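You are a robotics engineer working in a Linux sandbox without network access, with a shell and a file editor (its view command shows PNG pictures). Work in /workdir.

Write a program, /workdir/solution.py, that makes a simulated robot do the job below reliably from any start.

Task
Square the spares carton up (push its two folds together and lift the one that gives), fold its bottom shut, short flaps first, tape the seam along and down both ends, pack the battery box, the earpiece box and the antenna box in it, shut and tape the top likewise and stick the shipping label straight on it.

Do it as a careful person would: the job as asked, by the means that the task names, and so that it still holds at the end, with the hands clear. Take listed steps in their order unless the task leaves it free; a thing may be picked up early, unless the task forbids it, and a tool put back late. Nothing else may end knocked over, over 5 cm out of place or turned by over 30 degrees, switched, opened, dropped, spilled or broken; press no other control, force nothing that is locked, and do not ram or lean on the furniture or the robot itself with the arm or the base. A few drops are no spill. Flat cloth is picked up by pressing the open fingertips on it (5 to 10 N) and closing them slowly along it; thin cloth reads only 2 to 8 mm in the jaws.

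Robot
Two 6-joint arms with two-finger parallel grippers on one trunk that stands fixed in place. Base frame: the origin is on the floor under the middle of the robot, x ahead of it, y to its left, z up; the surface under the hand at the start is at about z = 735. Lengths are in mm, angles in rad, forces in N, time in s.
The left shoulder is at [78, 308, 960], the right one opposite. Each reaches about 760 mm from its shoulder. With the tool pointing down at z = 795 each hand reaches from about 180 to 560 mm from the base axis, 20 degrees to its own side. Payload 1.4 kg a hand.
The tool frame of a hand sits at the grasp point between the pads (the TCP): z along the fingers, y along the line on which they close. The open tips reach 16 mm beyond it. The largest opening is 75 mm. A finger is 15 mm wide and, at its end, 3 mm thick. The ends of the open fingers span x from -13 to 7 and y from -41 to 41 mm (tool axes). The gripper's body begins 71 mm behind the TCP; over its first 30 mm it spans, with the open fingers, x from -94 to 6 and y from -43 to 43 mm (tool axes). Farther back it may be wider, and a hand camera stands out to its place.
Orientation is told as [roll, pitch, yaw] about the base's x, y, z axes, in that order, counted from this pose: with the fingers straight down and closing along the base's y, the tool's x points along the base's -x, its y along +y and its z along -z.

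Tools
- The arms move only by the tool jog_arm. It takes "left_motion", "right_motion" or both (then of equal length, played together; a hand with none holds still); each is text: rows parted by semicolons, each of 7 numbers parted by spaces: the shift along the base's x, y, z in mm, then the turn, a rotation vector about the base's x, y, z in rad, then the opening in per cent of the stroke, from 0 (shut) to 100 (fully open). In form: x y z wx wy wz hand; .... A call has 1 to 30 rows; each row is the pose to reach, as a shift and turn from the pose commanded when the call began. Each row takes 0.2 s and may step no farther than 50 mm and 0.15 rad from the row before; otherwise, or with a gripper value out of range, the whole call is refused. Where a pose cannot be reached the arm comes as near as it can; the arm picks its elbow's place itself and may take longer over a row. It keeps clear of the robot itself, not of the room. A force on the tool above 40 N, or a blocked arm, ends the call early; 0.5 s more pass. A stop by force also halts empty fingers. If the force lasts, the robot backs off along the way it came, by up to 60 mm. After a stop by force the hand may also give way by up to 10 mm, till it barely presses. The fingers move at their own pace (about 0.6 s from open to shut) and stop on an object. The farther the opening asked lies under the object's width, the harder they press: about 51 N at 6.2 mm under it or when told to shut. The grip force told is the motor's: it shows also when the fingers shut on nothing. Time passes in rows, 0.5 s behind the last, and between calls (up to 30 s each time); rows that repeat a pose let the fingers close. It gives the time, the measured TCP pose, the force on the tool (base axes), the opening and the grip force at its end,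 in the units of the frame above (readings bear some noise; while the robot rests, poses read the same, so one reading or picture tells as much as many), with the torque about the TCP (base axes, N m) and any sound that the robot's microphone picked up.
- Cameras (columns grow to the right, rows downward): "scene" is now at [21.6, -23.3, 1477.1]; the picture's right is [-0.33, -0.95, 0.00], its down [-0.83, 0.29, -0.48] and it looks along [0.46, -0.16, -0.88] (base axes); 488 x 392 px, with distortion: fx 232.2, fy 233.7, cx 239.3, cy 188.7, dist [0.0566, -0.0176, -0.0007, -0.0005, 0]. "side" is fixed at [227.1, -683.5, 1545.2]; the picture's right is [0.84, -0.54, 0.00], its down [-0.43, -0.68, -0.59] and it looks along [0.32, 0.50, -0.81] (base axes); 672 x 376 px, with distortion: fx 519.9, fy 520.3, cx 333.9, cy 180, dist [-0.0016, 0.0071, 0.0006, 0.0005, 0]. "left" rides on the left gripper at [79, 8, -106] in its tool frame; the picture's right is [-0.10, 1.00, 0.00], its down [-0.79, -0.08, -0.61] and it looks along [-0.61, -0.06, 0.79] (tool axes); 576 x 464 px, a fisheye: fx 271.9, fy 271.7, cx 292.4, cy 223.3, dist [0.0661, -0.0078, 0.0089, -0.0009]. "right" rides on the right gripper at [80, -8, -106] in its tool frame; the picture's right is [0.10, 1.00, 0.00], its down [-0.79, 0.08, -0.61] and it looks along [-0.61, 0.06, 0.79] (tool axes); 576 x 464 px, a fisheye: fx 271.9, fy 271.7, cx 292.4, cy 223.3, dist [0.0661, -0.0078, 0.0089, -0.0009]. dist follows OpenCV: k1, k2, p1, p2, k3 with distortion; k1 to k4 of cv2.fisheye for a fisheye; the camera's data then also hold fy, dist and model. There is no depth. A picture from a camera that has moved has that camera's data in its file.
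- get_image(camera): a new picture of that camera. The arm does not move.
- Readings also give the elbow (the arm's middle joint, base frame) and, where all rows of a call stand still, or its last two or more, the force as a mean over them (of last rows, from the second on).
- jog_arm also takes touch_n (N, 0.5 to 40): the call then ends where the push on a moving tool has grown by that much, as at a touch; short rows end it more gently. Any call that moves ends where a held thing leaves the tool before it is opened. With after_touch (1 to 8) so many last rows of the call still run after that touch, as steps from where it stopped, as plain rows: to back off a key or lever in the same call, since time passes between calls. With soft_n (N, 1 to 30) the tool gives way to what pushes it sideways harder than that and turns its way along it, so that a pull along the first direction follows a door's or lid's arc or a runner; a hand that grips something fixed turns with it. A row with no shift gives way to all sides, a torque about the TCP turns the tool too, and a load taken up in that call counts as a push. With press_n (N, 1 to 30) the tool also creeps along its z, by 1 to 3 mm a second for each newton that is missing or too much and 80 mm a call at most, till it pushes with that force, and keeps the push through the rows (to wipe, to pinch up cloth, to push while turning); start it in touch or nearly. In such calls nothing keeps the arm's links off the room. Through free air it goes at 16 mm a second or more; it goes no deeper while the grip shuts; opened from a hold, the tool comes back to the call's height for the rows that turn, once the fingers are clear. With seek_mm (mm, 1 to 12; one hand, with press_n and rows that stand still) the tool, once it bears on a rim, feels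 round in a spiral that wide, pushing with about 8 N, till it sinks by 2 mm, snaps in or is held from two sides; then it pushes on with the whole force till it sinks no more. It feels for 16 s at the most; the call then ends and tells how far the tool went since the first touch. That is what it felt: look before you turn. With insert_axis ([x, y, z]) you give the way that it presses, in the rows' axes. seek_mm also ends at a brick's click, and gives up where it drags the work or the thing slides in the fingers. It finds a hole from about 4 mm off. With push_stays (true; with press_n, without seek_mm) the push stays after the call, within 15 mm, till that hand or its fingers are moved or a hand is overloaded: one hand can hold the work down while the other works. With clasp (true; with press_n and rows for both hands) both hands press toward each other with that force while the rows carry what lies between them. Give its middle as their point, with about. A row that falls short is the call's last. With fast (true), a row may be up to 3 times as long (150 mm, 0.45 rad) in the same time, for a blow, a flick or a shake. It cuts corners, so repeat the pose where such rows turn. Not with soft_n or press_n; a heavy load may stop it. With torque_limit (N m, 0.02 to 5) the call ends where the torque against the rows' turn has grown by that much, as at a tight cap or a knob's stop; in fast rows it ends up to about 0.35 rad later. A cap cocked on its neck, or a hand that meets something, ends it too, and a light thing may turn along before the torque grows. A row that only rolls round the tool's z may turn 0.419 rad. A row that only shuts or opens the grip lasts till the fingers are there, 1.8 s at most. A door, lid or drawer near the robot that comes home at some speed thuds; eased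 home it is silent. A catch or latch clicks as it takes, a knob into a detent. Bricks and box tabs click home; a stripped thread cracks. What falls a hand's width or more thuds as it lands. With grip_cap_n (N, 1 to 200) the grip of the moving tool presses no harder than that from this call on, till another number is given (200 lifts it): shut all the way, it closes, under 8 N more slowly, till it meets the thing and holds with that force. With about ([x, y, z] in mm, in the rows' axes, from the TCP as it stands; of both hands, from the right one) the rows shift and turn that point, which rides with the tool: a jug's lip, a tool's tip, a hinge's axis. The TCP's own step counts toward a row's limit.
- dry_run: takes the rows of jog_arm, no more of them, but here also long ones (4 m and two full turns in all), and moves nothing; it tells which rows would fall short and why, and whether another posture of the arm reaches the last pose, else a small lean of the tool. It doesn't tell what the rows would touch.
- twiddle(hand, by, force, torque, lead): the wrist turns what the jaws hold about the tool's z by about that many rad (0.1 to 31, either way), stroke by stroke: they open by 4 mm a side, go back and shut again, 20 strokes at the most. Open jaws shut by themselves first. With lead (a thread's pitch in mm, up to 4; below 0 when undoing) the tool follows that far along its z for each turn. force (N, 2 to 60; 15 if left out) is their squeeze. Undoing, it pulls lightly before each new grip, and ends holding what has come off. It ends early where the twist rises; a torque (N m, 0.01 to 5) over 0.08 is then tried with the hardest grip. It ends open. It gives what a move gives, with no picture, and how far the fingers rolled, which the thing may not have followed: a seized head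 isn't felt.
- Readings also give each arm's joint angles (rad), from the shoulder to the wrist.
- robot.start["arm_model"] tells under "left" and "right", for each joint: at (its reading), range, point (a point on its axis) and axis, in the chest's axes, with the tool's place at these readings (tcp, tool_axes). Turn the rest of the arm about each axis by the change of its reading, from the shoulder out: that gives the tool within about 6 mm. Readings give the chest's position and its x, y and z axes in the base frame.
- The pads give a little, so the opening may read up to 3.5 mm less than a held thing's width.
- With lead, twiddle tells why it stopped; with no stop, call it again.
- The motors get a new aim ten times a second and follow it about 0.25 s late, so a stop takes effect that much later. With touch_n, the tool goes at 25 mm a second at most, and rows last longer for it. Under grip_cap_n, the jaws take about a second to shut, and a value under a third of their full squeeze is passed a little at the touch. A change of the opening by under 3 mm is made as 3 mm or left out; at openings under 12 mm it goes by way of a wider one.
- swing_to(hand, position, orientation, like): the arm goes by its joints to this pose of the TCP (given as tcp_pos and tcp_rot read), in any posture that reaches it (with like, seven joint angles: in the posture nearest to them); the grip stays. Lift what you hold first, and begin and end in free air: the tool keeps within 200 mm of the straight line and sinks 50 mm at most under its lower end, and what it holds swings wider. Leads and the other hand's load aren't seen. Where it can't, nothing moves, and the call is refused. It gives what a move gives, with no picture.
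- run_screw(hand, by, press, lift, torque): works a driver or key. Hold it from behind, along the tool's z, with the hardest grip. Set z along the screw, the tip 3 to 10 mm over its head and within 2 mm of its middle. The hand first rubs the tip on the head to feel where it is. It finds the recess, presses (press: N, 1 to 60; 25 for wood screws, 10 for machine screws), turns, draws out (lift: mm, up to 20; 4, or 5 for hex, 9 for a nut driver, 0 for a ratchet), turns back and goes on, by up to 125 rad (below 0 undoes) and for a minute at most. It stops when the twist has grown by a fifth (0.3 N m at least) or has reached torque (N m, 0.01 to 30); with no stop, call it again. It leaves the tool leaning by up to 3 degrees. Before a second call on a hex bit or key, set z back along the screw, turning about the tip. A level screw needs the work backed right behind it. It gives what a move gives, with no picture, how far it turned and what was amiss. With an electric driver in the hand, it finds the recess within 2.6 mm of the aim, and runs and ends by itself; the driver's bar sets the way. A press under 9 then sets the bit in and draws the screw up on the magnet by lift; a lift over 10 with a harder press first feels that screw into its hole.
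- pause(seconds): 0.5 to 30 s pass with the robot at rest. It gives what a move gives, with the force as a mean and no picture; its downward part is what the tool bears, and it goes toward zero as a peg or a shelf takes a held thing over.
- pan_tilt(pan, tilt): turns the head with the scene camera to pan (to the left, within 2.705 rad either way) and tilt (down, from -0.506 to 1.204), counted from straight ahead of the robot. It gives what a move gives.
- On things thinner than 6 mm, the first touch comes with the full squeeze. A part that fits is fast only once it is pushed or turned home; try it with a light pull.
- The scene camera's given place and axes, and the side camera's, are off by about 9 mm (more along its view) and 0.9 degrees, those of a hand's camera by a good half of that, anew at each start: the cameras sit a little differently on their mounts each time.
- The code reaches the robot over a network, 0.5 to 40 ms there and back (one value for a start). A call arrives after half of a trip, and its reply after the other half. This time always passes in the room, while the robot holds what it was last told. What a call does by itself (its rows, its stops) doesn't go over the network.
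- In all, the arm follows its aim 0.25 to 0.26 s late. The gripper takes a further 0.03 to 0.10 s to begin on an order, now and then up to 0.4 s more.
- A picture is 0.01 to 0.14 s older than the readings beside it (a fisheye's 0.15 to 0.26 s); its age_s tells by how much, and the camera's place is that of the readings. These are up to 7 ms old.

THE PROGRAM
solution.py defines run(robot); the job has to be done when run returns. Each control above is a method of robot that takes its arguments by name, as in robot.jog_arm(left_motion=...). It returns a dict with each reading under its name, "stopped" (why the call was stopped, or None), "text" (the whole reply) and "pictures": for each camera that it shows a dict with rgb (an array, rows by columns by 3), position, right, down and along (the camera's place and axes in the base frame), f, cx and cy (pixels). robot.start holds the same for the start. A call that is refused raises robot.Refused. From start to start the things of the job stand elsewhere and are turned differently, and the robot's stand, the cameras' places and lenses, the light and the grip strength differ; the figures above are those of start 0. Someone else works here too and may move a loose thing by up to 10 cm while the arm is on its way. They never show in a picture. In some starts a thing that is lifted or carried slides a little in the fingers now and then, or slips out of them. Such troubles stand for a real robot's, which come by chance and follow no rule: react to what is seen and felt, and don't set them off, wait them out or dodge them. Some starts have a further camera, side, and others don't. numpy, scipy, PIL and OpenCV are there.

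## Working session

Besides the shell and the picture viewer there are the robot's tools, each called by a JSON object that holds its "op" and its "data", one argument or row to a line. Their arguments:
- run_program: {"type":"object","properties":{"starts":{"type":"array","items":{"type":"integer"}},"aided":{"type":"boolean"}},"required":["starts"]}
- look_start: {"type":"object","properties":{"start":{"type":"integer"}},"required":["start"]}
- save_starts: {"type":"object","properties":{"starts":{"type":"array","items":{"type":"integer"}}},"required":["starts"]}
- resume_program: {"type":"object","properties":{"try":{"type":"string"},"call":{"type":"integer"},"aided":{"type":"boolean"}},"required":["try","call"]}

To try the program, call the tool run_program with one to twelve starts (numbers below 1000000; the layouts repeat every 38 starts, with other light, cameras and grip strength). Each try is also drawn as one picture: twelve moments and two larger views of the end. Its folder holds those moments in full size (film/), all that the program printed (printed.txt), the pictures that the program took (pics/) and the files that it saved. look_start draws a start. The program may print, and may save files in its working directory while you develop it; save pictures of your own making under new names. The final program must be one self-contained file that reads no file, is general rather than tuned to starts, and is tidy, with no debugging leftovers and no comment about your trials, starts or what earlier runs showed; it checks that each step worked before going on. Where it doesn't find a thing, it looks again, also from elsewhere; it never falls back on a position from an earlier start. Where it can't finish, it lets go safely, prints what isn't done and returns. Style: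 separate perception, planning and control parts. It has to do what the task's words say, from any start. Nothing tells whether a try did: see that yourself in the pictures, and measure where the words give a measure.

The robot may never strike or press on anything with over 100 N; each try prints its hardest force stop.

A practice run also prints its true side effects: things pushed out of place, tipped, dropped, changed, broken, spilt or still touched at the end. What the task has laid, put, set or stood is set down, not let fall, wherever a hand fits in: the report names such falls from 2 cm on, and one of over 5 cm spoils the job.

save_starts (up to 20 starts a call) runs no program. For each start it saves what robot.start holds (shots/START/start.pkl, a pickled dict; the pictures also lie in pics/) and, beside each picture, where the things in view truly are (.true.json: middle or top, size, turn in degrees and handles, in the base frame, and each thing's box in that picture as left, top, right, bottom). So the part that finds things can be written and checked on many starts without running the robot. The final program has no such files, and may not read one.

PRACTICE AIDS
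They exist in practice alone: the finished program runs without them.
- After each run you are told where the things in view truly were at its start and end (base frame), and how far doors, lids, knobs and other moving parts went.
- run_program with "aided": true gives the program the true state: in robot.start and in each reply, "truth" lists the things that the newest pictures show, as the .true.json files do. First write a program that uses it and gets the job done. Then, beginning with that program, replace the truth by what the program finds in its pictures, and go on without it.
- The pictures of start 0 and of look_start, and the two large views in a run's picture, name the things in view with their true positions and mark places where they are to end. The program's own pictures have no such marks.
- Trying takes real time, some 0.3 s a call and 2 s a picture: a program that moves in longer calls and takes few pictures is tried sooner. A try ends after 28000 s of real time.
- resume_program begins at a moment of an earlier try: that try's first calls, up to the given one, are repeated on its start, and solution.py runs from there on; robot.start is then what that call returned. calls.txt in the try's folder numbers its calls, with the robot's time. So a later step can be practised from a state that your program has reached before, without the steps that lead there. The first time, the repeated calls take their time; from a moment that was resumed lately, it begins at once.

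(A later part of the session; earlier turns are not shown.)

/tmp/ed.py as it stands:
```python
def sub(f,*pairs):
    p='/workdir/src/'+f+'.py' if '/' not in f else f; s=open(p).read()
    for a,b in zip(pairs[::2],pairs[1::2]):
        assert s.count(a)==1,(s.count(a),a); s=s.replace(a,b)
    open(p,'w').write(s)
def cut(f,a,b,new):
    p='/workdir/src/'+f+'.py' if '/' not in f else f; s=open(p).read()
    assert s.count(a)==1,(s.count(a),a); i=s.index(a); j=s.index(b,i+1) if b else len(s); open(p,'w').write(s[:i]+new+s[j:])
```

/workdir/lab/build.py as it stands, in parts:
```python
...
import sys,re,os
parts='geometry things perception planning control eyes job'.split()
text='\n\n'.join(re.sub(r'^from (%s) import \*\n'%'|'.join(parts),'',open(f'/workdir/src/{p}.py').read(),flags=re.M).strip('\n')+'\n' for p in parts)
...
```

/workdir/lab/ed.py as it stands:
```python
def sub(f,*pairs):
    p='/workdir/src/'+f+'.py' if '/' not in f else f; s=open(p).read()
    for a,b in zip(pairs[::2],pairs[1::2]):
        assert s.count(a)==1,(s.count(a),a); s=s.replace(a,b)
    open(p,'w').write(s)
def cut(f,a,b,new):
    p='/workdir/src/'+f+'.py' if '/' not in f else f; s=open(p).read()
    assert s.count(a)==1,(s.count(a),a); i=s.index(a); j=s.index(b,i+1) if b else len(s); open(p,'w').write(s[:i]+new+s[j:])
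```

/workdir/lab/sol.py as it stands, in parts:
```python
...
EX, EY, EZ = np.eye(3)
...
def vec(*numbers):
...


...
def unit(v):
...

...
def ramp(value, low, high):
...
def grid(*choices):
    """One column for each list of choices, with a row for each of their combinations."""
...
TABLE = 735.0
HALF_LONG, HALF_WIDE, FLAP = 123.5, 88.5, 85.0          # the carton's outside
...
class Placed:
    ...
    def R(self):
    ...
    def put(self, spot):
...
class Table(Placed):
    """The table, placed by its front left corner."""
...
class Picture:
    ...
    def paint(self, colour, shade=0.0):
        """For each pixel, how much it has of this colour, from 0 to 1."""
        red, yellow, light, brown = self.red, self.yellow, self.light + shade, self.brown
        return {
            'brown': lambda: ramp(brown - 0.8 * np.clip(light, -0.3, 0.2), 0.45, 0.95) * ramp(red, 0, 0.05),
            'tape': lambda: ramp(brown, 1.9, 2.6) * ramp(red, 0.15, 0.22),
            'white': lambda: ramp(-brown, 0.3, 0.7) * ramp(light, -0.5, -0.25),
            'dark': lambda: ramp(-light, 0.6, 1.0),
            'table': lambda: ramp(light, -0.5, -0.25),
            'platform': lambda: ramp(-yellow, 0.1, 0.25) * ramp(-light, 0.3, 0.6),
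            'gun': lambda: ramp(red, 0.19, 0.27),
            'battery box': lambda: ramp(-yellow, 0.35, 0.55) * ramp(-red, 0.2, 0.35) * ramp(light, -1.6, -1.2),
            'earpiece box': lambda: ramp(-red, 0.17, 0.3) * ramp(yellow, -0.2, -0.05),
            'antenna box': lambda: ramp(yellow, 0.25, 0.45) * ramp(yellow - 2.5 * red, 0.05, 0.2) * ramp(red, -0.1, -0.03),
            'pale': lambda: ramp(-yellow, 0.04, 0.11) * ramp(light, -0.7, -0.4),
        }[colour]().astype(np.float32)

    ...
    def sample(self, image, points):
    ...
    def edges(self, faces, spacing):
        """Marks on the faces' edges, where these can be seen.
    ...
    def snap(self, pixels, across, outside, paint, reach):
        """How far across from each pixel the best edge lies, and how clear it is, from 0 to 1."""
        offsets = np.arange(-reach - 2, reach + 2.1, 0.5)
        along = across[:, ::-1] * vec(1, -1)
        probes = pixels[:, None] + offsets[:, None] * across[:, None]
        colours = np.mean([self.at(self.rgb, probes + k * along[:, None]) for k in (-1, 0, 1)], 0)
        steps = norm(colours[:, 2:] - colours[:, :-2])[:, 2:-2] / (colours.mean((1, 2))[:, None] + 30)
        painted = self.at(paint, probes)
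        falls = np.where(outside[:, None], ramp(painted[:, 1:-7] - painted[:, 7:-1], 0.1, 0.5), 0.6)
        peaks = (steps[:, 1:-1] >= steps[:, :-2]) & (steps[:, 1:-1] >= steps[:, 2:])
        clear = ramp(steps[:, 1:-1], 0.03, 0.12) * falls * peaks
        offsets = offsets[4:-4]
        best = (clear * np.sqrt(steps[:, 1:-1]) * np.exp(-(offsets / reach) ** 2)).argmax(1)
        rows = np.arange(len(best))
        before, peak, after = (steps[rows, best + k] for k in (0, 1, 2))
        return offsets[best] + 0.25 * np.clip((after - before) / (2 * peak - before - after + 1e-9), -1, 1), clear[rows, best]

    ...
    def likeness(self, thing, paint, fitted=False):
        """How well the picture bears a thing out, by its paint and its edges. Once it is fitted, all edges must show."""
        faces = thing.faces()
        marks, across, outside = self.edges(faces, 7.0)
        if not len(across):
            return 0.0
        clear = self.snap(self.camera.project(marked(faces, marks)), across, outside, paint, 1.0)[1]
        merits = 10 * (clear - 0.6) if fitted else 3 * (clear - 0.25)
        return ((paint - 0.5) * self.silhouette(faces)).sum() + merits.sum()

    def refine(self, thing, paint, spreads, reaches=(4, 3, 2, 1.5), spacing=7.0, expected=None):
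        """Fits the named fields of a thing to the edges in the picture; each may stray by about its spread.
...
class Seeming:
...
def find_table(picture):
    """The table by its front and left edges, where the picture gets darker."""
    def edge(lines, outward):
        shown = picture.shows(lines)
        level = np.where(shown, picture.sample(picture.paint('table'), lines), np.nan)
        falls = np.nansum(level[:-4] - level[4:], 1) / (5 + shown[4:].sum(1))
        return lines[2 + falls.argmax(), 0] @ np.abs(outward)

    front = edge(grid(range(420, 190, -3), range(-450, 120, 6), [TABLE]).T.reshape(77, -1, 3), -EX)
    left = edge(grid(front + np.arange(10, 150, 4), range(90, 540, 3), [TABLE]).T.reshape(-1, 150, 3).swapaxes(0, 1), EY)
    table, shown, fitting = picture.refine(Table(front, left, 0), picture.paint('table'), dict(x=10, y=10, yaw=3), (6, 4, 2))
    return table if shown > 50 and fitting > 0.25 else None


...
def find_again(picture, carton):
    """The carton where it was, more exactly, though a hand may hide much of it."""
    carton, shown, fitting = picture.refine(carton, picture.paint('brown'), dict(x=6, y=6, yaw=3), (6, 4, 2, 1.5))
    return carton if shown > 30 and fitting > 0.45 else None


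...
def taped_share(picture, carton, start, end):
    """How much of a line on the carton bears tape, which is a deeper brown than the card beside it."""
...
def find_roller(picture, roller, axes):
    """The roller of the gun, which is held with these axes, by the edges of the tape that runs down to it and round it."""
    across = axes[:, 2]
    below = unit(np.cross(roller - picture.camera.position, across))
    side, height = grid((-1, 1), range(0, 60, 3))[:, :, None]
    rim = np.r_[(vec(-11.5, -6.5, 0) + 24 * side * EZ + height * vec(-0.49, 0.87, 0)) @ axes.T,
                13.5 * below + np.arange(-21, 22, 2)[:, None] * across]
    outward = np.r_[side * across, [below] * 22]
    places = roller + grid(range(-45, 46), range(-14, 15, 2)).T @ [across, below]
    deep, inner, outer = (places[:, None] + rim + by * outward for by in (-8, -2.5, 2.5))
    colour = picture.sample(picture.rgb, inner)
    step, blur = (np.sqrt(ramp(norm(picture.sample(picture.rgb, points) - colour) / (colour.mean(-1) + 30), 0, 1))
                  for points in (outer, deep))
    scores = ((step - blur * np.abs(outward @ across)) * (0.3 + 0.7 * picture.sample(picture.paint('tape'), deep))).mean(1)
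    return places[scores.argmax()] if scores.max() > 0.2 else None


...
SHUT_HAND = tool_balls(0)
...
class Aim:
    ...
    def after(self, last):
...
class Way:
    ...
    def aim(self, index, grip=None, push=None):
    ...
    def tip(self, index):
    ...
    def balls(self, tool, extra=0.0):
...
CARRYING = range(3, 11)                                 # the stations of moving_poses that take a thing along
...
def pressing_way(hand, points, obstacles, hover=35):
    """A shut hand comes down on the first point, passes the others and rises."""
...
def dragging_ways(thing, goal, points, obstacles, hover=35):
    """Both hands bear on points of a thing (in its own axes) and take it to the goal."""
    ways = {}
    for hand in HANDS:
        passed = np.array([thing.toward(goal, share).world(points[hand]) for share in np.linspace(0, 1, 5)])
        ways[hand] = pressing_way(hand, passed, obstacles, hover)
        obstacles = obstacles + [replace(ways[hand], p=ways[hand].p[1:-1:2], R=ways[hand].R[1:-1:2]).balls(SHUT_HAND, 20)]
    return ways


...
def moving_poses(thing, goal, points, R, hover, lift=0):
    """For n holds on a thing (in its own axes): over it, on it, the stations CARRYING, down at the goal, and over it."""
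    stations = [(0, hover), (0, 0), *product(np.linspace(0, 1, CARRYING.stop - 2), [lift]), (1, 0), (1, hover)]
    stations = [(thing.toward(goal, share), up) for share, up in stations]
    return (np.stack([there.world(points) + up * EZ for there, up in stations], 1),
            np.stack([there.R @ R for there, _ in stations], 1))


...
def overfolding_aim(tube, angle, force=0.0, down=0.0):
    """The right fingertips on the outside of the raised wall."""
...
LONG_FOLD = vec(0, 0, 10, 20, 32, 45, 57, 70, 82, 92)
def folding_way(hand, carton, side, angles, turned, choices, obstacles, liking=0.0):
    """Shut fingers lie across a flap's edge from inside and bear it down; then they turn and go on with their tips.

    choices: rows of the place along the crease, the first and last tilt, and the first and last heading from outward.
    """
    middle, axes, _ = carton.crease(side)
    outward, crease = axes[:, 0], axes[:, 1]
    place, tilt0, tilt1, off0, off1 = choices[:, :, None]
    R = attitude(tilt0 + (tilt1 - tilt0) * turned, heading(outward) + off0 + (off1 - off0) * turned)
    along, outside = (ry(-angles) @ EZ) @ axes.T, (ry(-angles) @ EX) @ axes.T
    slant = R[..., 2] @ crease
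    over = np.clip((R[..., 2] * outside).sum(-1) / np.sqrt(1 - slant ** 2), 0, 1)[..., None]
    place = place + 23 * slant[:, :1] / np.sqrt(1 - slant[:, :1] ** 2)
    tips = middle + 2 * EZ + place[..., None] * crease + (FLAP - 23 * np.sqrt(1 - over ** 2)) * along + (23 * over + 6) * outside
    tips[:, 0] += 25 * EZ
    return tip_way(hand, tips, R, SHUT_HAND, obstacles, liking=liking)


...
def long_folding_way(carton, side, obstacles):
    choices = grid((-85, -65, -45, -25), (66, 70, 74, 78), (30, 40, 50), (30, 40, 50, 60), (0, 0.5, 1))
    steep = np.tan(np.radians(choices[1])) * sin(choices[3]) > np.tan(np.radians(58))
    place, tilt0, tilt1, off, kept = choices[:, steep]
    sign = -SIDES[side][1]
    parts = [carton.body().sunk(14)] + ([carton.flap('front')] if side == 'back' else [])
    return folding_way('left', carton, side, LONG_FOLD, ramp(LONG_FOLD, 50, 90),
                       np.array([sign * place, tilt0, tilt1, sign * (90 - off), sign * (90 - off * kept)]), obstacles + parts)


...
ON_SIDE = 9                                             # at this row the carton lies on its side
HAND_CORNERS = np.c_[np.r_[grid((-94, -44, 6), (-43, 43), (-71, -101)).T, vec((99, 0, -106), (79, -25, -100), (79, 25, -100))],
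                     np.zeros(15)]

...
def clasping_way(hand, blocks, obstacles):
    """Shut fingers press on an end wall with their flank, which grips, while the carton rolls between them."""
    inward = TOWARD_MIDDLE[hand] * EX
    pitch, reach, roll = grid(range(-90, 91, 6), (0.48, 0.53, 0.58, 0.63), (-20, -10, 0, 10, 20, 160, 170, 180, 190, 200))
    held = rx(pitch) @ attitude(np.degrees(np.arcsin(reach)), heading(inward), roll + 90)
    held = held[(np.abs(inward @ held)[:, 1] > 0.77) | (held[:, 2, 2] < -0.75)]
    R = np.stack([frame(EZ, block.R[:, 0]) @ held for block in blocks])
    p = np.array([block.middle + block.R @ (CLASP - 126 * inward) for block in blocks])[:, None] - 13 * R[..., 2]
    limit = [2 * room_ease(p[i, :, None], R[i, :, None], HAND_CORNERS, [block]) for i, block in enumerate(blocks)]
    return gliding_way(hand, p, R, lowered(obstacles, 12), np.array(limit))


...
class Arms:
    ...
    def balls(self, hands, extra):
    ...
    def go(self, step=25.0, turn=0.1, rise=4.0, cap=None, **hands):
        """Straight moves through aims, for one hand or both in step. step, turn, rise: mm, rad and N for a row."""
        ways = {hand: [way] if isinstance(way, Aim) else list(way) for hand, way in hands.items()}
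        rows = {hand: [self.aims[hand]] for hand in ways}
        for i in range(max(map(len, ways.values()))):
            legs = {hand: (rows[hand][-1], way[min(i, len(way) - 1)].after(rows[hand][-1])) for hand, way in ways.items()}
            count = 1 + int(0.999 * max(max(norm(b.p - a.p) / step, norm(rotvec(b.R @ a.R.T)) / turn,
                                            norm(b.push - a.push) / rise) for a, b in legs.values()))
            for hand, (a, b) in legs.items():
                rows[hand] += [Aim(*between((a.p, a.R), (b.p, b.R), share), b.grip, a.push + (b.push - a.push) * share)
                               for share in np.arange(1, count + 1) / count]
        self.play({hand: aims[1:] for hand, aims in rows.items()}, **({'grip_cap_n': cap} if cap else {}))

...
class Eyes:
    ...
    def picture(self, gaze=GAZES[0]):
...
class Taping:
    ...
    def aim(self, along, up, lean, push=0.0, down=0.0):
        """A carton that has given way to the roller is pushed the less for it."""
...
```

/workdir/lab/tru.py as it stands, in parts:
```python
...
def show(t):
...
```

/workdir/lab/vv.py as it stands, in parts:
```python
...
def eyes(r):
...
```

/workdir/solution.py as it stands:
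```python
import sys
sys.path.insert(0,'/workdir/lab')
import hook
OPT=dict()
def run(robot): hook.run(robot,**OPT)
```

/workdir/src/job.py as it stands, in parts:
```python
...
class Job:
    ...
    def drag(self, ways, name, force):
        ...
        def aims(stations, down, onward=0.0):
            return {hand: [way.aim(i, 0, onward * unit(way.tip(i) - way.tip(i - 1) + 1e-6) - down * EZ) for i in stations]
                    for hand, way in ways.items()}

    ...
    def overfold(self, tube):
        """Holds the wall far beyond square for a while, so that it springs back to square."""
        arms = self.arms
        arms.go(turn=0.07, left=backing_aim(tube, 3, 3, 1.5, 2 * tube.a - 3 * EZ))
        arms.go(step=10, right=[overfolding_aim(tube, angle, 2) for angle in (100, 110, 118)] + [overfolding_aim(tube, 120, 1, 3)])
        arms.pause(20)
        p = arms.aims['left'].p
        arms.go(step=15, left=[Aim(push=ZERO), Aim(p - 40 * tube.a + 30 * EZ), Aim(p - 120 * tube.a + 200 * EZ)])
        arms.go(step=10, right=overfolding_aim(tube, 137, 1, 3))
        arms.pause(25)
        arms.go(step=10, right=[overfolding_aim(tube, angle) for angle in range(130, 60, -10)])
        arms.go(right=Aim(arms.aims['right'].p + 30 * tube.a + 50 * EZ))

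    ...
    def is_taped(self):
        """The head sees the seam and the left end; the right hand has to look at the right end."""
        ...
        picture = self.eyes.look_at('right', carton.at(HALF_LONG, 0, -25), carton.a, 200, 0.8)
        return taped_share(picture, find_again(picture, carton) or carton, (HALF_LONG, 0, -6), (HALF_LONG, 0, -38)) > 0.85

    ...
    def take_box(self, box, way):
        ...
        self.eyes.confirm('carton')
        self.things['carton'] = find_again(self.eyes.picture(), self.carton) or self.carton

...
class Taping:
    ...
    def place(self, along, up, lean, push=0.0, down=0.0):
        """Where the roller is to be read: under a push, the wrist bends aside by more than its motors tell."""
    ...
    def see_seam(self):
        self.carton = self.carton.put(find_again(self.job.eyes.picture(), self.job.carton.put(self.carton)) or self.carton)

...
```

```bash
cd /workdir && export OMP_NUM_THREADS=1 PYTHONPATH=$PYTHONPATH:lab:tmp && python3 - <<'EOF'
from ed import *
sub('control','''            legs = {hand: (rows[hand][-1], way[min(i, len(way) - 1)].after(rows[hand][-1])) for hand, way in ways.items()}''',
'''            legs = {hand: (rows[hand][-1], way[:i + 1][-1].after(rows[hand][-1])) for hand, way in ways.items()}''')
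sub('job','''            return {hand: [way.aim(i, 0, onward * unit(way.tip(i) - way.tip(i - 1) + 1e-6) - down * EZ) for i in stations]
                    for hand, way in ways.items()}''','''            return {hand: [way.aim(i, 0, onward * unit(way.tip(i) - way.tip(i - 1) + 1e-6) - down * EZ)
                           for i in stations] for hand, way in ways.items()}''',
'''        arms.go(step=10, right=[overfolding_aim(tube, angle, 2) for angle in (100, 110, 118)] + [overfolding_aim(tube, 120, 1, 3)])''',
'''        arms.go(step=10, right=[overfolding_aim(tube, *row) for row in ((100, 2), (110, 2), (118, 2), (120, 1, 3))])''',
'''        return taped_share(picture, find_again(picture, carton) or carton, (HALF_LONG, 0, -6), (HALF_LONG, 0, -38)) > 0.85''',
'''        carton = find_again(picture, carton)
        return taped_share(picture, carton, (HALF_LONG, 0, -6), (HALF_LONG, 0, -38)) > 0.85''',
'''        self.carton = self.carton.put(find_again(self.job.eyes.picture(), self.job.carton.put(self.carton)) or self.carton)''',
'''        self.carton = self.carton.put(find_again(self.job.eyes.picture(), self.job.carton.put(self.carton)))''',
'find_again(self.eyes.picture(), self.carton) or self.carton','find_again(self.eyes.picture(), self.carton)')
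sub('perception','''    """The carton where it was, more exactly, though a hand may hide much of it."""
    carton, shown, fitting = picture.refine(carton, picture.paint('brown'), dict(x=6, y=6, yaw=3), (6, 4, 2, 1.5))
    return carton if shown > 30 and fitting > 0.45 else None''','''    """The carton where it was, more exactly unless the hands hide too much of it."""
    seen, shown, fitting = picture.refine(carton, picture.paint('brown'), dict(x=6, y=6, yaw=3), (6, 4, 2, 1.5))
    return seen if shown > 30 and fitting > 0.45 else carton''',
'''lambda: ramp(yellow, 0.25, 0.45) * ramp(yellow - 2.5 * red, 0.05, 0.2) * ramp(red, -0.1, -0.03),''',
'''lambda: (ramp(yellow, 0.25, 0.45) * ramp(yellow - 2.5 * red, 0.05, 0.2)
                                    * ramp(red, -0.1, -0.03)),''',
'''        return offsets[best] + 0.25 * np.clip((after - before) / (2 * peak - before - after + 1e-9), -1, 1), clear[rows, best]''',
'''        lopsided = np.clip((after - before) / (2 * peak - before - after + 1e-9), -1, 1)
        return offsets[best] + 0.25 * lopsided, clear[rows, best]''',
'by its paint and its edges. Once it is fitted, all edges must show.','by paint and edges. Once it is fitted, all its edges must show.',
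'''    left = edge(grid(front + np.arange(10, 150, 4), range(90, 540, 3), [TABLE]).T.reshape(-1, 150, 3).swapaxes(0, 1), EY)
    table, shown, fitting = picture.refine(Table(front, left, 0), picture.paint('table'), dict(x=10, y=10, yaw=3), (6, 4, 2))''',
'''    strip = grid(front + np.arange(10, 150, 4), range(90, 540, 3), [TABLE]).T.reshape(-1, 150, 3)
    table = Table(front, edge(strip.swapaxes(0, 1), EY), 0)
    table, shown, fitting = picture.refine(table, picture.paint('table'), dict(x=10, y=10, yaw=3), (6, 4, 2))''',
'The roller of the gun, which is held with these axes, by the edges of the tape that runs down to it and round it.','The roller of a gun with these axes, by the edges of the tape that runs down to it and round it.',
'''    scores = ((step - blur * np.abs(outward @ across)) * (0.3 + 0.7 * picture.sample(picture.paint('tape'), deep))).mean(1)''',
'''    weights = 0.3 + 0.7 * picture.sample(picture.paint('tape'), deep)
    scores = ((step - blur * np.abs(outward @ across)) * weights).mean(1)''')
sub('planning','''        ways[hand] = pressing_way(hand, passed, obstacles, hover)
        obstacles = obstacles + [replace(ways[hand], p=ways[hand].p[1:-1:2], R=ways[hand].R[1:-1:2]).balls(SHUT_HAND, 20)]''',
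'''        way = ways[hand] = pressing_way(hand, passed, obstacles, hover)
        obstacles = obstacles + [replace(way, p=way.p[1:-1:2], R=way.R[1:-1:2]).balls(SHUT_HAND, 20)]''',
'For n holds on a thing (in its own axes): over it, on it, the stations CARRYING, down at the goal, and over it.','For n holds in a thing\'s own axes: over it, on it, the stations CARRYING, down at the goal, and over that.',
'''    tips = middle + 2 * EZ + place[..., None] * crease + (FLAP - 23 * np.sqrt(1 - over ** 2)) * along + (23 * over + 6) * outside''',
'''    edge = middle + 2 * EZ + place[..., None] * crease + FLAP * along
    tips = edge - 23 * np.sqrt(1 - over ** 2) * along + (23 * over + 6) * outside''',
'''    return folding_way('left', carton, side, LONG_FOLD, ramp(LONG_FOLD, 50, 90),
                       np.array([sign * place, tilt0, tilt1, sign * (90 - off), sign * (90 - off * kept)]), obstacles + parts)''',
'''    choices = np.array([sign * place, tilt0, tilt1, sign * (90 - off), sign * (90 - off * kept)])
    return folding_way('left', carton, side, LONG_FOLD, ramp(LONG_FOLD, 50, 90), choices, obstacles + parts)''',
'''HAND_CORNERS = np.c_[np.r_[grid((-94, -44, 6), (-43, 43), (-71, -101)).T, vec((99, 0, -106), (79, -25, -100), (79, 25, -100))],
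                     np.zeros(15)]''','''HAND_CORNERS = np.r_[grid((-94, -44, 6), (-43, 43), (-71, -101), [0]).T,
                     vec((99, 0, -106, 0), (79, -25, -100, 0), (79, 25, -100, 0))]''',
'''    pitch, reach, roll = grid(range(-90, 91, 6), (0.48, 0.53, 0.58, 0.63), (-20, -10, 0, 10, 20, 160, 170, 180, 190, 200))''',
'''    pitch, reach, roll = grid(range(-90, 91, 6), (0.48, 0.53, 0.58, 0.63), np.r_[-20:21:10, 160:201:10])''')
EOF
grep -n "find_again" src/*.py lab/extras.py | cut -c1-140; python3 lab/build.py dev
```

```text
src/job.py:463:        carton = find_again(picture, carton)
src/job.py:555:        self.things['carton'] = find_again(self.eyes.picture(), self.carton)
src/job.py:715:        self.carton = self.carton.put(find_again(self.job.eyes.picture(), self.job.carton.put(self.carton)))
src/perception.py:452:def find_again(picture, carton):
2957 lines; 0 long
```

{"op": "run_program", "data": {
  "starts": [24,26,28,34,31,0,2,3,18,27,37,15],
  "aided": true
}}

```text
start 24: the program ran to its end; ended at 985 s after 516 calls; force stops 0; side effects: ship label is still touched; picture: runs/104_start24/film.png
truly, at the start (base frame, mm): spares carton middle [450.0, -195.0, 737.0], turned -90.0 degrees; battery box middle [461.0, 121.0, 749.0], turned -107.0 degrees; spares carton inside top [405.0, -195.0, 823.0], turned -90.0 degrees; earpiece box middle [509.0, -30.0, 751.0], turned 95.0 degrees; antenna box middle [310.0, 107.0, 748.0], turned 128.0 degrees; shipping label middle [600.0, 50.0, 810.0], turned -90.0 degrees; spares carton left bottom flap middle [360.0, -160.0, 744.0], turned to 0.0 degrees (shut 90.0, open 0.0); spares carton front bottom flap middle [356.0, -195.0, 737.0], turned to 0.0 degrees (shut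 90.0, open 0.0); spares carton left wall middle [450.0, -160.0, 744.0], turned to 2.0 degrees (shut 90.0, open 0.0); spares carton back bottom flap middle [356.0, -365.0, 747.0], turned to 0.0 degrees (shut 90.0, open 0.0); spares carton back wall middle [450.0, -365.0, 747.0], turned to 178.0 degrees (shut 90.0, open 0.0); spares carton left top flap middle [540.0, -160.0, 744.0], turned to 0.0 degrees (shut 90.0, open 0.0); spares carton front top flap middle [544.0, -195.0, 737.0], turned to 0.0 degrees (shut 90.0, open 0.0); spares carton right bottom flap middle [360.0, -400.0, 740.0], turned to -0.0 degrees (shut 90.0, open 0.0); spares carton right wall middle [450.0, -400.0, 740.0], turned to 2.0 degrees (shut 90.0, open 0.0); spares carton back top flap middle [544.0, -365.0, 747.0], turned to 0.0 degrees (shut 90.0, open 0.0)
truly, at the end (base frame, mm): spares carton middle [538.0, -123.0, 787.0], turned -42.0 degrees; battery box middle [448.0, -237.0, 755.0], turned -44.0 degrees; spares carton inside top [480.0, -188.0, 743.0], turned -42.0 degrees; earpiece box middle [533.0, -156.0, 757.0], turned 140.0 degrees; antenna box middle [473.0, -191.0, 755.0], turned 140.0 degrees; shipping label middle [514.0, -162.0, 850.0], turned -134.0 degrees; spares carton left top flap middle [422.0, -135.0, 834.0], turned to 90.1 degrees (shut 90.0, open 0.0); spares carton front top flap middle [509.0, -155.0, 838.0], turned to 90.3 degrees (shut 90.0, open 0.0); spares carton back top flap middle [451.0, -221.0, 838.0], turned to 90.2 degrees (shut 90.0, open 0.0); spares carton left wall middle [390.0, -106.0, 787.0], turned to 89.6 degrees (shut 90.0, open 0.0); spares carton left bottom flap middle [422.0, -135.0, 740.0], turned to 89.7 degrees (shut 90.0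, open 0.0); spares carton front bottom flap middle [509.0, -155.0, 737.0], turned to 90.0 degrees (shut 90.0, open 0.0); spares carton right top flap middle [538.0, -241.0, 834.0], turned to 90.2 degrees (shut 90.0, open 0.0); spares carton back wall middle [422.0, -252.0, 787.0], turned to 90.4 degrees (shut 90.0, open 0.0); spares carton back bottom flap middle [451.0, -221.0, 737.0], turned to 90.0 degrees (shut 90.0, open 0.0); spares carton right bottom flap middle [538.0, -241.0, 740.0], turned to 89.7 degrees (shut 90.0, open 0.0)
truly, parts that move: spares carton left bottom flap turns from 90 (shut) to 0 (open) degrees: 0 at the start, -0.1 to 146.3 on the way, 89.7 at the end; spares carton front bottom flap turns from 90 (shut) to 0 (open) degrees: 0 at the start, -0.1 to 90.3 on the way, 90 at the end; spares carton left wall turns from 90 (shut) to 0 (open) degrees: 2 at the start, 2 to 133 on the way, 89.6 at the end; spares carton back bottom flap turns from 90 (shut) to 0 (open) degrees: 0 at the start, -9.6 to 90.3 on the way, 90 at the end; spares carton back wall turns from 90 (shut) to 0 (open) degrees: 178 at the start, 47 to 178 on the way, 90.4 at the end; spares carton left top flap turns from 90 (shut) to 0 (open) degrees: 0 at the start, 0 to 146.8 on the way, 90.1 at the end; spares carton front top flap turns from 90 (shut) to 0 (open) degrees: 0 at the start, -2.6 to 90.3 on the way, 90.3 at the end; spares carton right bottom flap turns from 90 (shut) to 0 (open) degrees: -0 at the start, -0 to 142.8 on the way, 89.7 at the end
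ab/sol.py", line 2218, in repeat
    if step():
       ~~~~^^
  File "/workdir/lab/hook.py", line 95, in g
    log('== %d %s @%d t%.0f cpu%.0f real%.0f'%(i,what,spy.n,spy.t,time.process_time(),time.time()-t0)); return step()
                                                                                                               ~~~~^^
  File "/workdir/lab/sol.py", line 2794, in label
    self.lay_label(workable(laying, 'lay the label'))
    ~~~~~~~~~~~~~~^^^^^^^^^^^^^^^^^^^^^^^^^^^^^^^^^^^
  File "/workdir/lab/sol.py", line 2816, in lay_label
    way = self.dab(carton.at(35, LABEL_LANE, 4))
                   ^^^^^^
NameError: name 'carton' is not defined. Did you mean: 'self.carton'?

start 26: the program ran to its end; ended at 1047 s after 540 calls; force stops 0; side effects: ship label is still touched; picture: runs/104_start26/film.png
truly, at the start (base frame, mm): spares carton middle [500.0, -195.0, 737.0], turned -90.0 degrees; battery box middle [347.0, 57.0, 749.0], turned 64.0 degrees; spares carton inside top [455.0, -195.0, 823.0], turned -90.0 degrees; earpiece box middle [548.0, -11.0, 751.0], turned -172.0 degrees; antenna box middle [541.0, 149.0, 748.0], turned 157.0 degrees; shipping label middle [650.0, 50.0, 810.0], turned -90.0 degrees; spares carton front bottom flap middle [406.0, -195.0, 737.0], turned to 0.0 degrees (shut 90.0, open 0.0); spares carton left bottom flap middle [410.0, -160.0, 744.0], turned to 0.0 degrees (shut 90.0, open 0.0); spares carton back bottom flap middle [406.0, -365.0, 747.0], turned to 0.0 degrees (shut 90.0, open 0.0); spares carton left wall middle [500.0, -160.0, 744.0], turned to 2.0 degrees (shut 90.0, open 0.0); spares carton back wall middle [500.0, -365.0, 747.0], turned to 178.0 degrees (shut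 90.0, open 0.0); spares carton left top flap middle [590.0, -160.0, 744.0], turned to 0.0 degrees (shut 90.0, open 0.0); spares carton front top flap middle [594.0, -195.0, 737.0], turned to 0.0 degrees (shut 90.0, open 0.0); spares carton back top flap middle [594.0, -365.0, 747.0], turned to 0.0 degrees (shut 90.0, open 0.0)
truly, at the end (base frame, mm): spares carton middle [541.0, -122.0, 787.0], turned -43.0 degrees; battery box middle [449.0, -235.0, 755.0], turned 137.0 degrees; spares carton inside top [481.0, -185.0, 743.0], turned -43.0 degrees; earpiece box middle [531.0, -153.0, 757.0], turned 141.0 degrees; antenna box middle [473.0, -185.0, 755.0], turned 139.0 degrees; shipping label middle [515.0, -156.0, 851.0], turned -135.0 degrees; spares carton left top flap middle [425.0, -132.0, 834.0], turned to 90.1 degrees (shut 90.0, open 0.0); spares carton front top flap middle [511.0, -153.0, 838.0], turned to 90.3 degrees (shut 90.0, open 0.0); spares carton left wall middle [393.0, -103.0, 787.0], turned to 89.1 degrees (shut 90.0, open 0.0); spares carton back top flap middle [453.0, -219.0, 838.0], turned to 90.3 degrees (shut 90.0, open 0.0); spares carton left bottom flap middle [425.0, -132.0, 740.0], turned to 89.7 degrees (shut 90.0, open 0.0); spares carton front bottom flap middle [511.0, -153.0, 737.0], turned to 90.0 degrees (shut 90.0, open 0.0); spares carton right top flap middle [539.0, -240.0, 833.0], turned to 91.1 degrees (shut 90.0, open 0.0); spares carton back wall middle [424.0, -250.0, 787.0], turned to 90.9 degrees (shut 90.0, open 0.0); spares carton back bottom flap middle [453.0, -219.0, 737.0], turned to 90.0 degrees (shut 90.0, open 0.0); spares carton right bottom flap middle [539.0, -240.0, 740.0], turned to 89.7 degrees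 (shut 90.0, open 0.0)
truly, parts that move: spares carton front bottom flap turns from 90 (shut) to 0 (open) degrees: 0 at the start, -0.9 to 90.3 on the way, 90 at the end; spares carton left bottom flap turns from 90 (shut) to 0 (open) degrees: 0 at the start, -1.5 to 147.8 on the way, 89.7 at the end; spares carton back bottom flap turns from 90 (shut) to 0 (open) degrees: 0 at the start, -9.2 to 90.3 on the way, 90 at the end; spares carton left wall turns from 90 (shut) to 0 (open) degrees: 2 at the start, 2 to 135 on the way, 89.1 at the end; spares carton back wall turns from 90 (shut) to 0 (open) degrees: 178 at the start, 45 to 178 on the way, 90.9 at the end; spares carton left top flap turns from 90 (shut) to 0 (open) degrees: 0 at the start, 0 to 139.5 on the way, 90.1 at the end; spares carton front top flap turns from 90 (shut) to 0 (open) degrees: 0 at the start, -1.8 to 90.3 on the way, 90.3 at the end; spares carton back top flap turns from 90 (shut) to 0 (open) degrees: 0 at the start, -3.5 to 90.3 on the way, 90.3 at the end
ab/sol.py", line 2218, in repeat
    if step():
       ~~~~^^
  File "/workdir/lab/hook.py", line 95, in g
    log('== %d %s @%d t%.0f cpu%.0f real%.0f'%(i,what,spy.n,spy.t,time.process_time(),time.time()-t0)); return step()
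                                                                                                               ~~~~^^
  File "/workdir/lab/sol.py", line 2794, in label
    self.lay_label(workable(laying, 'lay the label'))
    ~~~~~~~~~~~~~~^^^^^^^^^^^^^^^^^^^^^^^^^^^^^^^^^^^
  File "/workdir/lab/sol.py", line 2816, in lay_label
    way = self.dab(carton.at(35, LABEL_LANE, 4))
                   ^^^^^^
NameError: name 'carton' is not defined. Did you mean: 'self.carton'?

start 28: the program ran to its end; ended at 1024 s after 513 calls; force stops 0; side effects: ship label is still touched; picture: runs/104_start28/film.png
truly, at the start (base frame, mm): spares carton middle [432.0, -117.0, 737.0], turned -75.0 degrees; battery box middle [319.0, 130.0, 749.0], turned -111.0 degrees; spares carton inside top [389.0, -129.0, 823.0], turned -75.0 degrees; earpiece box middle [474.0, 83.0, 751.0], turned -88.0 degrees; antenna box middle [442.0, 235.0, 748.0], turned -121.0 degrees; shipping label middle [645.0, 165.0, 810.0], turned -118.0 degrees; spares carton left bottom flap middle [336.0, -107.0, 744.0], turned to 0.0 degrees (shut 90.0, open 0.0); spares carton front bottom flap middle [342.0, -142.0, 737.0], turned to 0.0 degrees (shut 90.0, open 0.0); spares carton left wall middle [423.0, -83.0, 744.0], turned to 2.0 degrees (shut 90.0, open 0.0); spares carton back bottom flap middle [386.0, -306.0, 747.0], turned to 0.0 degrees (shut 90.0, open 0.0); spares carton left top flap middle [510.0, -60.0, 744.0], turned to 0.0 degrees (shut 90.0, open 0.0); spares carton back wall middle [477.0, -281.0, 747.0], turned to 178.0 degrees (shut 90.0, open 0.0); spares carton front top flap middle [523.0, -92.0, 737.0], turned to 0.0 degrees (shut 90.0, open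 0.0); spares carton back top flap middle [567.0, -256.0, 747.0], turned to 0.0 degrees (shut 90.0, open 0.0)
truly, at the end (base frame, mm): spares carton middle [547.0, -89.0, 787.0], turned -43.0 degrees; battery box middle [452.0, -196.0, 755.0], turned -46.0 degrees; spares carton inside top [488.0, -152.0, 743.0], turned -43.0 degrees; earpiece box middle [538.0, -117.0, 757.0], turned -43.0 degrees; antenna box middle [488.0, -152.0, 755.0], turned 138.0 degrees; shipping label middle [520.0, -118.0, 849.0], turned -133.0 degrees; spares carton left top flap middle [427.0, -98.0, 833.0], turned to 91.6 degrees (shut 90.0, open 0.0); spares carton front top flap middle [517.0, -121.0, 838.0], turned to 90.3 degrees (shut 90.0, open 0.0); spares carton back top flap middle [453.0, -180.0, 838.0], turned to 90.3 degrees (shut 90.0, open 0.0); spares carton left wall middle [396.0, -67.0, 787.0], turned to 92.0 degrees (shut 90.0, open 0.0); spares carton left bottom flap middle [427.0, -98.0, 740.0], turned to 89.7 degrees (shut 90.0, open 0.0); spares carton front bottom flap middle [517.0, -121.0, 737.0], turned to 90.0 degrees (shut 90.0, open 0.0); spares carton right top flap middle [544.0, -203.0, 834.0], turned to 90.8 degrees (shut 90.0, open 0.0); spares carton back wall middle [424.0, -212.0, 787.0], turned to 88.0 degrees (shut 90.0, open 0.0); spares carton back bottom flap middle [453.0, -180.0, 737.0], turned to 90.0 degrees (shut 90.0, open 0.0); spares carton right bottom flap middle [544.0, -203.0, 740.0], turned to 89.7 degrees (shut 90.0, open 0.0)
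truly, parts that move: spares carton left bottom flap turns from 90 (shut) to 0 (open) degrees: 0 at the start, -1.1 to 145.3 on the way, 89.7 at the end; spares carton front bottom flap turns from 90 (shut) to 0 (open) degrees: 0 at the start, -0.6 to 90.3 on the way, 90 at the end; spares carton left wall turns from 90 (shut) to 0 (open) degrees: 2 at the start, 2 to 135 on the way, 92 at the end; spares carton back bottom flap turns from 90 (shut) to 0 (open) degrees: 0 at the start, -10.5 to 90.3 on the way, 90 at the end; spares carton left top flap turns from 90 (shut) to 0 (open) degrees: 0 at the start, 0 to 150.3 on the way, 91.6 at the end; spares carton back wall turns from 90 (shut) to 0 (open) degrees: 178 at the start, 45 to 178 on the way, 88 at the end; spares carton front top flap turns from 90 (shut) to 0 (open) degrees: 0 at the start, -2.2 to 90.3 on the way, 90.3 at the end; spares carton back top flap turns from 90 (shut) to 0 (open) degrees: 0 at the start, -3.2 to 90.3 on the way, 90.3 at the end
ab/sol.py", line 2218, in repeat
    if step():
       ~~~~^^
  File "/workdir/lab/hook.py", line 95, in g
    log('== %d %s @%d t%.0f cpu%.0f real%.0f'%(i,what,spy.n,spy.t,time.process_time(),time.time()-t0)); return step()
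                                                                                                               ~~~~^^
  File "/workdir/lab/sol.py", line 2794, in label
    self.lay_label(workable(laying, 'lay the label'))
    ~~~~~~~~~~~~~~^^^^^^^^^^^^^^^^^^^^^^^^^^^^^^^^^^^
  File "/workdir/lab/sol.py", line 2816, in lay_label
    way = self.dab(carton.at(35, LABEL_LANE, 4))
                   ^^^^^^
NameError: name 'carton' is not defined. Did you mean: 'self.carton'?

start 34: the program ran to its end; ended at 1097 s after 562 calls; force stops 0; side effects: none; picture: runs/104_start34/film.png
truly, at the start (base frame, mm): spares carton middle [447.0, -221.0, 737.0], turned -91.0 degrees; battery box middle [378.0, 4.0, 749.0], turned 106.0 degrees; spares carton inside top [402.0, -220.0, 823.0], turned -91.0 degrees; earpiece box middle [489.0, 42.0, 751.0], turned 53.0 degrees; antenna box middle [380.0, 157.0, 748.0], turned 142.0 degrees; shipping label middle [611.0, 47.0, 810.0], turned -66.0 degrees; spares carton front bottom flap middle [353.0, -218.0, 737.0], turned to 0.0 degrees (shut 90.0, open 0.0); spares carton left bottom flap middle [358.0, -183.0, 744.0], turned to 0.0 degrees (shut 90.0, open 0.0); spares carton left wall middle [448.0, -186.0, 744.0], turned to 2.0 degrees (shut 90.0, open 0.0); spares carton back bottom flap middle [349.0, -388.0, 747.0], turned to 0.0 degrees (shut 90.0, open 0.0); spares carton back wall middle [443.0, -391.0, 747.0], turned to 178.0 degrees (shut 90.0, open 0.0); spares carton right bottom flap middle [352.0, -423.0, 740.0], turned to -0.0 degrees (shut 90.0, open 0.0); spares carton left top flap middle [538.0, -188.0, 744.0], turned to 0.0 degrees (shut 90.0, open 0.0); spares carton front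 top flap middle [541.0, -223.0, 737.0], turned to 0.0 degrees (shut 90.0, open 0.0); spares carton right wall middle [442.0, -426.0, 740.0], turned to 2.0 degrees (shut 90.0, open 0.0); spares carton back top flap middle [536.0, -393.0, 747.0], turned to 0.0 degrees (shut 90.0, open 0.0)
truly, at the end (base frame, mm): spares carton middle [537.0, -124.0, 787.0], turned -43.0 degrees; battery box middle [446.0, -239.0, 755.0], turned 137.0 degrees; spares carton inside top [478.0, -188.0, 743.0], turned -43.0 degrees; earpiece box middle [530.0, -156.0, 757.0], turned 139.0 degrees; antenna box middle [474.0, -192.0, 755.0], turned 140.0 degrees; shipping label middle [611.0, 47.0, 810.0], turned -66.0 degrees; red tape gun middle [430.0, -632.0, 764.0], turned 34.0 degrees; spares carton back wall middle [421.0, -253.0, 787.0], turned to 90.7 degrees (shut 90.0, open 0.0); spares carton back top flap middle [450.0, -221.0, 838.0], turned to 90.3 degrees (shut 90.0, open 0.0); spares carton right top flap middle [536.0, -242.0, 834.0], turned to 90.2 degrees (shut 90.0, open 0.0); spares carton right wall middle [568.0, -271.0, 787.0], turned to 89.3 degrees (shut 90.0, open 0.0); spares carton back bottom flap middle [450.0, -221.0, 737.0], turned to 90.0 degrees (shut 90.0, open 0.0)
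truly, parts that move: spares carton front bottom flap turns from 90 (shut) to 0 (open) degrees: 0 at the start, -0.5 to 90.3 on the way, 90 at the end; spares carton left bottom flap turns from 90 (shut) to 0 (open) degrees: 0 at the start, -0.8 to 143.9 on the way, 89.7 at the end; spares carton left wall turns from 90 (shut) to 0 (open) degrees: 2 at the start, 2 to 135 on the way, 89.3 at the end; spares carton back bottom flap turns from 90 (shut) to 0 (open) degrees: 0 at the start, -11.4 to 90.3 on the way, 90 at the end; spares carton back wall turns from 90 (shut) to 0 (open) degrees: 178 at the start, 45 to 178 on the way, 90.7 at the end; spares carton right bottom flap turns from 90 (shut) to 0 (open) degrees: -0 at the start, -0 to 141.7 on the way, 89.7 at the end; spares carton left top flap turns from 90 (shut) to 0 (open) degrees: 0 at the start, 0 to 145.5 on the way, 90.2 at the end; spares carton front top flap turns from 90 (shut) to 0 (open) degrees: 0 at the start, -1.5 to 90.3 on the way, 90.3 at the end
#555 Trouble: the left arm has no room to take the label.
#558 Trouble: the left arm has no room to take the label.
#561 Trouble: the left arm has no room to take the label.

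start 31: the program ran to its end; ended at 1343 s after 706 calls; force stops 0; side effects: ship label is still touched; picture: runs/104_start31/film.png
truly, at the start (base frame, mm): spares carton middle [511.0, -139.0, 737.0], turned -90.0 degrees; battery box middle [592.0, 181.0, 749.0], turned 49.0 degrees; spares carton inside top [466.0, -138.0, 823.0], turned -90.0 degrees; earpiece box middle [577.0, 54.0, 751.0], turned -124.0 degrees; antenna box middle [447.0, 90.0, 748.0], turned 91.0 degrees; shipping label middle [727.0, 145.0, 810.0], turned -81.0 degrees; spares carton front bottom flap middle [417.0, -138.0, 737.0], turned to 0.0 degrees (shut 90.0, open 0.0); spares carton left bottom flap middle [421.0, -103.0, 744.0], turned to 0.0 degrees (shut 90.0, open 0.0); spares carton back bottom flap middle [416.0, -308.0, 747.0], turned to 0.0 degrees (shut 90.0, open 0.0); spares carton left wall middle [511.0, -103.0, 744.0], turned to 2.0 degrees (shut 90.0, open 0.0); spares carton back wall middle [510.0, -308.0, 747.0], turned to 178.0 degrees (shut 90.0, open 0.0); spares carton front top flap middle [605.0, -139.0, 737.0], turned to 0.0 degrees (shut 90.0, open 0.0); spares carton left top flap middle [601.0, -104.0, 744.0], turned to 0.0 degrees (shut 90.0, open 0.0); spares carton back top flap middle [604.0, -309.0, 747.0], turned to 0.0 degrees (shut 90.0, open 0.0)
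truly, at the end (base frame, mm): spares carton middle [550.0, -93.0, 787.0], turned -41.0 degrees; battery box middle [460.0, -206.0, 755.0], turned 138.0 degrees; spares carton inside top [493.0, -159.0, 743.0], turned -41.0 degrees; earpiece box middle [541.0, -126.0, 757.0], turned 145.0 degrees; antenna box middle [487.0, -161.0, 755.0], turned 142.0 degrees; shipping label middle [527.0, -126.0, 848.0], turned -130.0 degrees; spares carton left top flap middle [432.0, -107.0, 831.0], turned to 94.4 degrees (shut 90.0, open 0.0); spares carton front top flap middle [522.0, -126.0, 838.0], turned to 90.3 degrees (shut 90.0, open 0.0); spares carton back top flap middle [462.0, -190.0, 838.0], turned to 90.4 degrees (shut 90.0, open 0.0); spares carton left wall middle [400.0, -78.0, 787.0], turned to 91.2 degrees (shut 90.0, open 0.0); spares carton left bottom flap middle [432.0, -107.0, 740.0], turned to 89.7 degrees (shut 90.0, open 0.0); spares carton front bottom flap middle [522.0, -126.0, 737.0], turned to 90.0 degrees (shut 90.0, open 0.0); spares carton right top flap middle [552.0, -208.0, 833.0], turned to 91.7 degrees (shut 90.0, open 0.0); spares carton back wall middle [434.0, -222.0, 787.0], turned to 88.8 degrees (shut 90.0, open 0.0); spares carton back bottom flap middle [462.0, -190.0, 737.0], turned to 90.0 degrees (shut 90.0, open 0.0); spares carton right bottom flap middle [552.0, -208.0, 740.0], turned to 89.7 degrees (shut 90.0, open 0.0)
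truly, parts that move: spares carton front bottom flap turns from 90 (shut) to 0 (open) degrees: 0 at the start, -0.3 to 90.3 on the way, 90 at the end; spares carton left bottom flap turns from 90 (shut) to 0 (open) degrees: 0 at the start, -1.2 to 145.3 on the way, 89.7 at the end; spares carton back bottom flap turns from 90 (shut) to 0 (open) degrees: 0 at the start, -10.1 to 90.3 on the way, 90 at the end; spares carton left wall turns from 90 (shut) to 0 (open) degrees: 2 at the start, 2 to 135 on the way, 91.2 at the end; spares carton back wall turns from 90 (shut) to 0 (open) degrees: 178 at the start, 45 to 178 on the way, 88.8 at the end; spares carton front top flap turns from 90 (shut) to 0 (open) degrees: 0 at the start, -2.8 to 90.4 on the way, 90.3 at the end; spares carton left top flap turns from 90 (shut) to 0 (open) degrees: 0 at the start, 0 to 155 on the way, 94.4 at the end; spares carton back top flap turns from 90 (shut) to 0 (open) degrees: 0 at the start, -3.9 to 90.4 on the way, 90.4 at the end
#85 Trouble: the battery box is not between the fingers.
ab/sol.py", line 2218, in repeat
    if step():
       ~~~~^^
  File "/workdir/lab/hook.py", line 95, in g
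    log('== %d %s @%d t%.0f cpu%.0f real%.0f'%(i,what,spy.n,spy.t,time.process_time(),time.time()-t0)); return step()
                                                                                                               ~~~~^^
  File "/workdir/lab/sol.py", line 2794, in label
    self.lay_label(workable(laying, 'lay the label'))
    ~~~~~~~~~~~~~~^^^^^^^^^^^^^^^^^^^^^^^^^^^^^^^^^^^
  File "/workdir/lab/sol.py", line 2816, in lay_label
    way = self.dab(carton.at(35, LABEL_LANE, 4))
                   ^^^^^^
NameError: name 'carton' is not defined. Did you mean: 'self.carton'?

start 0: the program ran to its end; ended at 1076 s after 546 calls; force stops 0; side effects: ship label is still touched; picture: runs/104_start0/film.png
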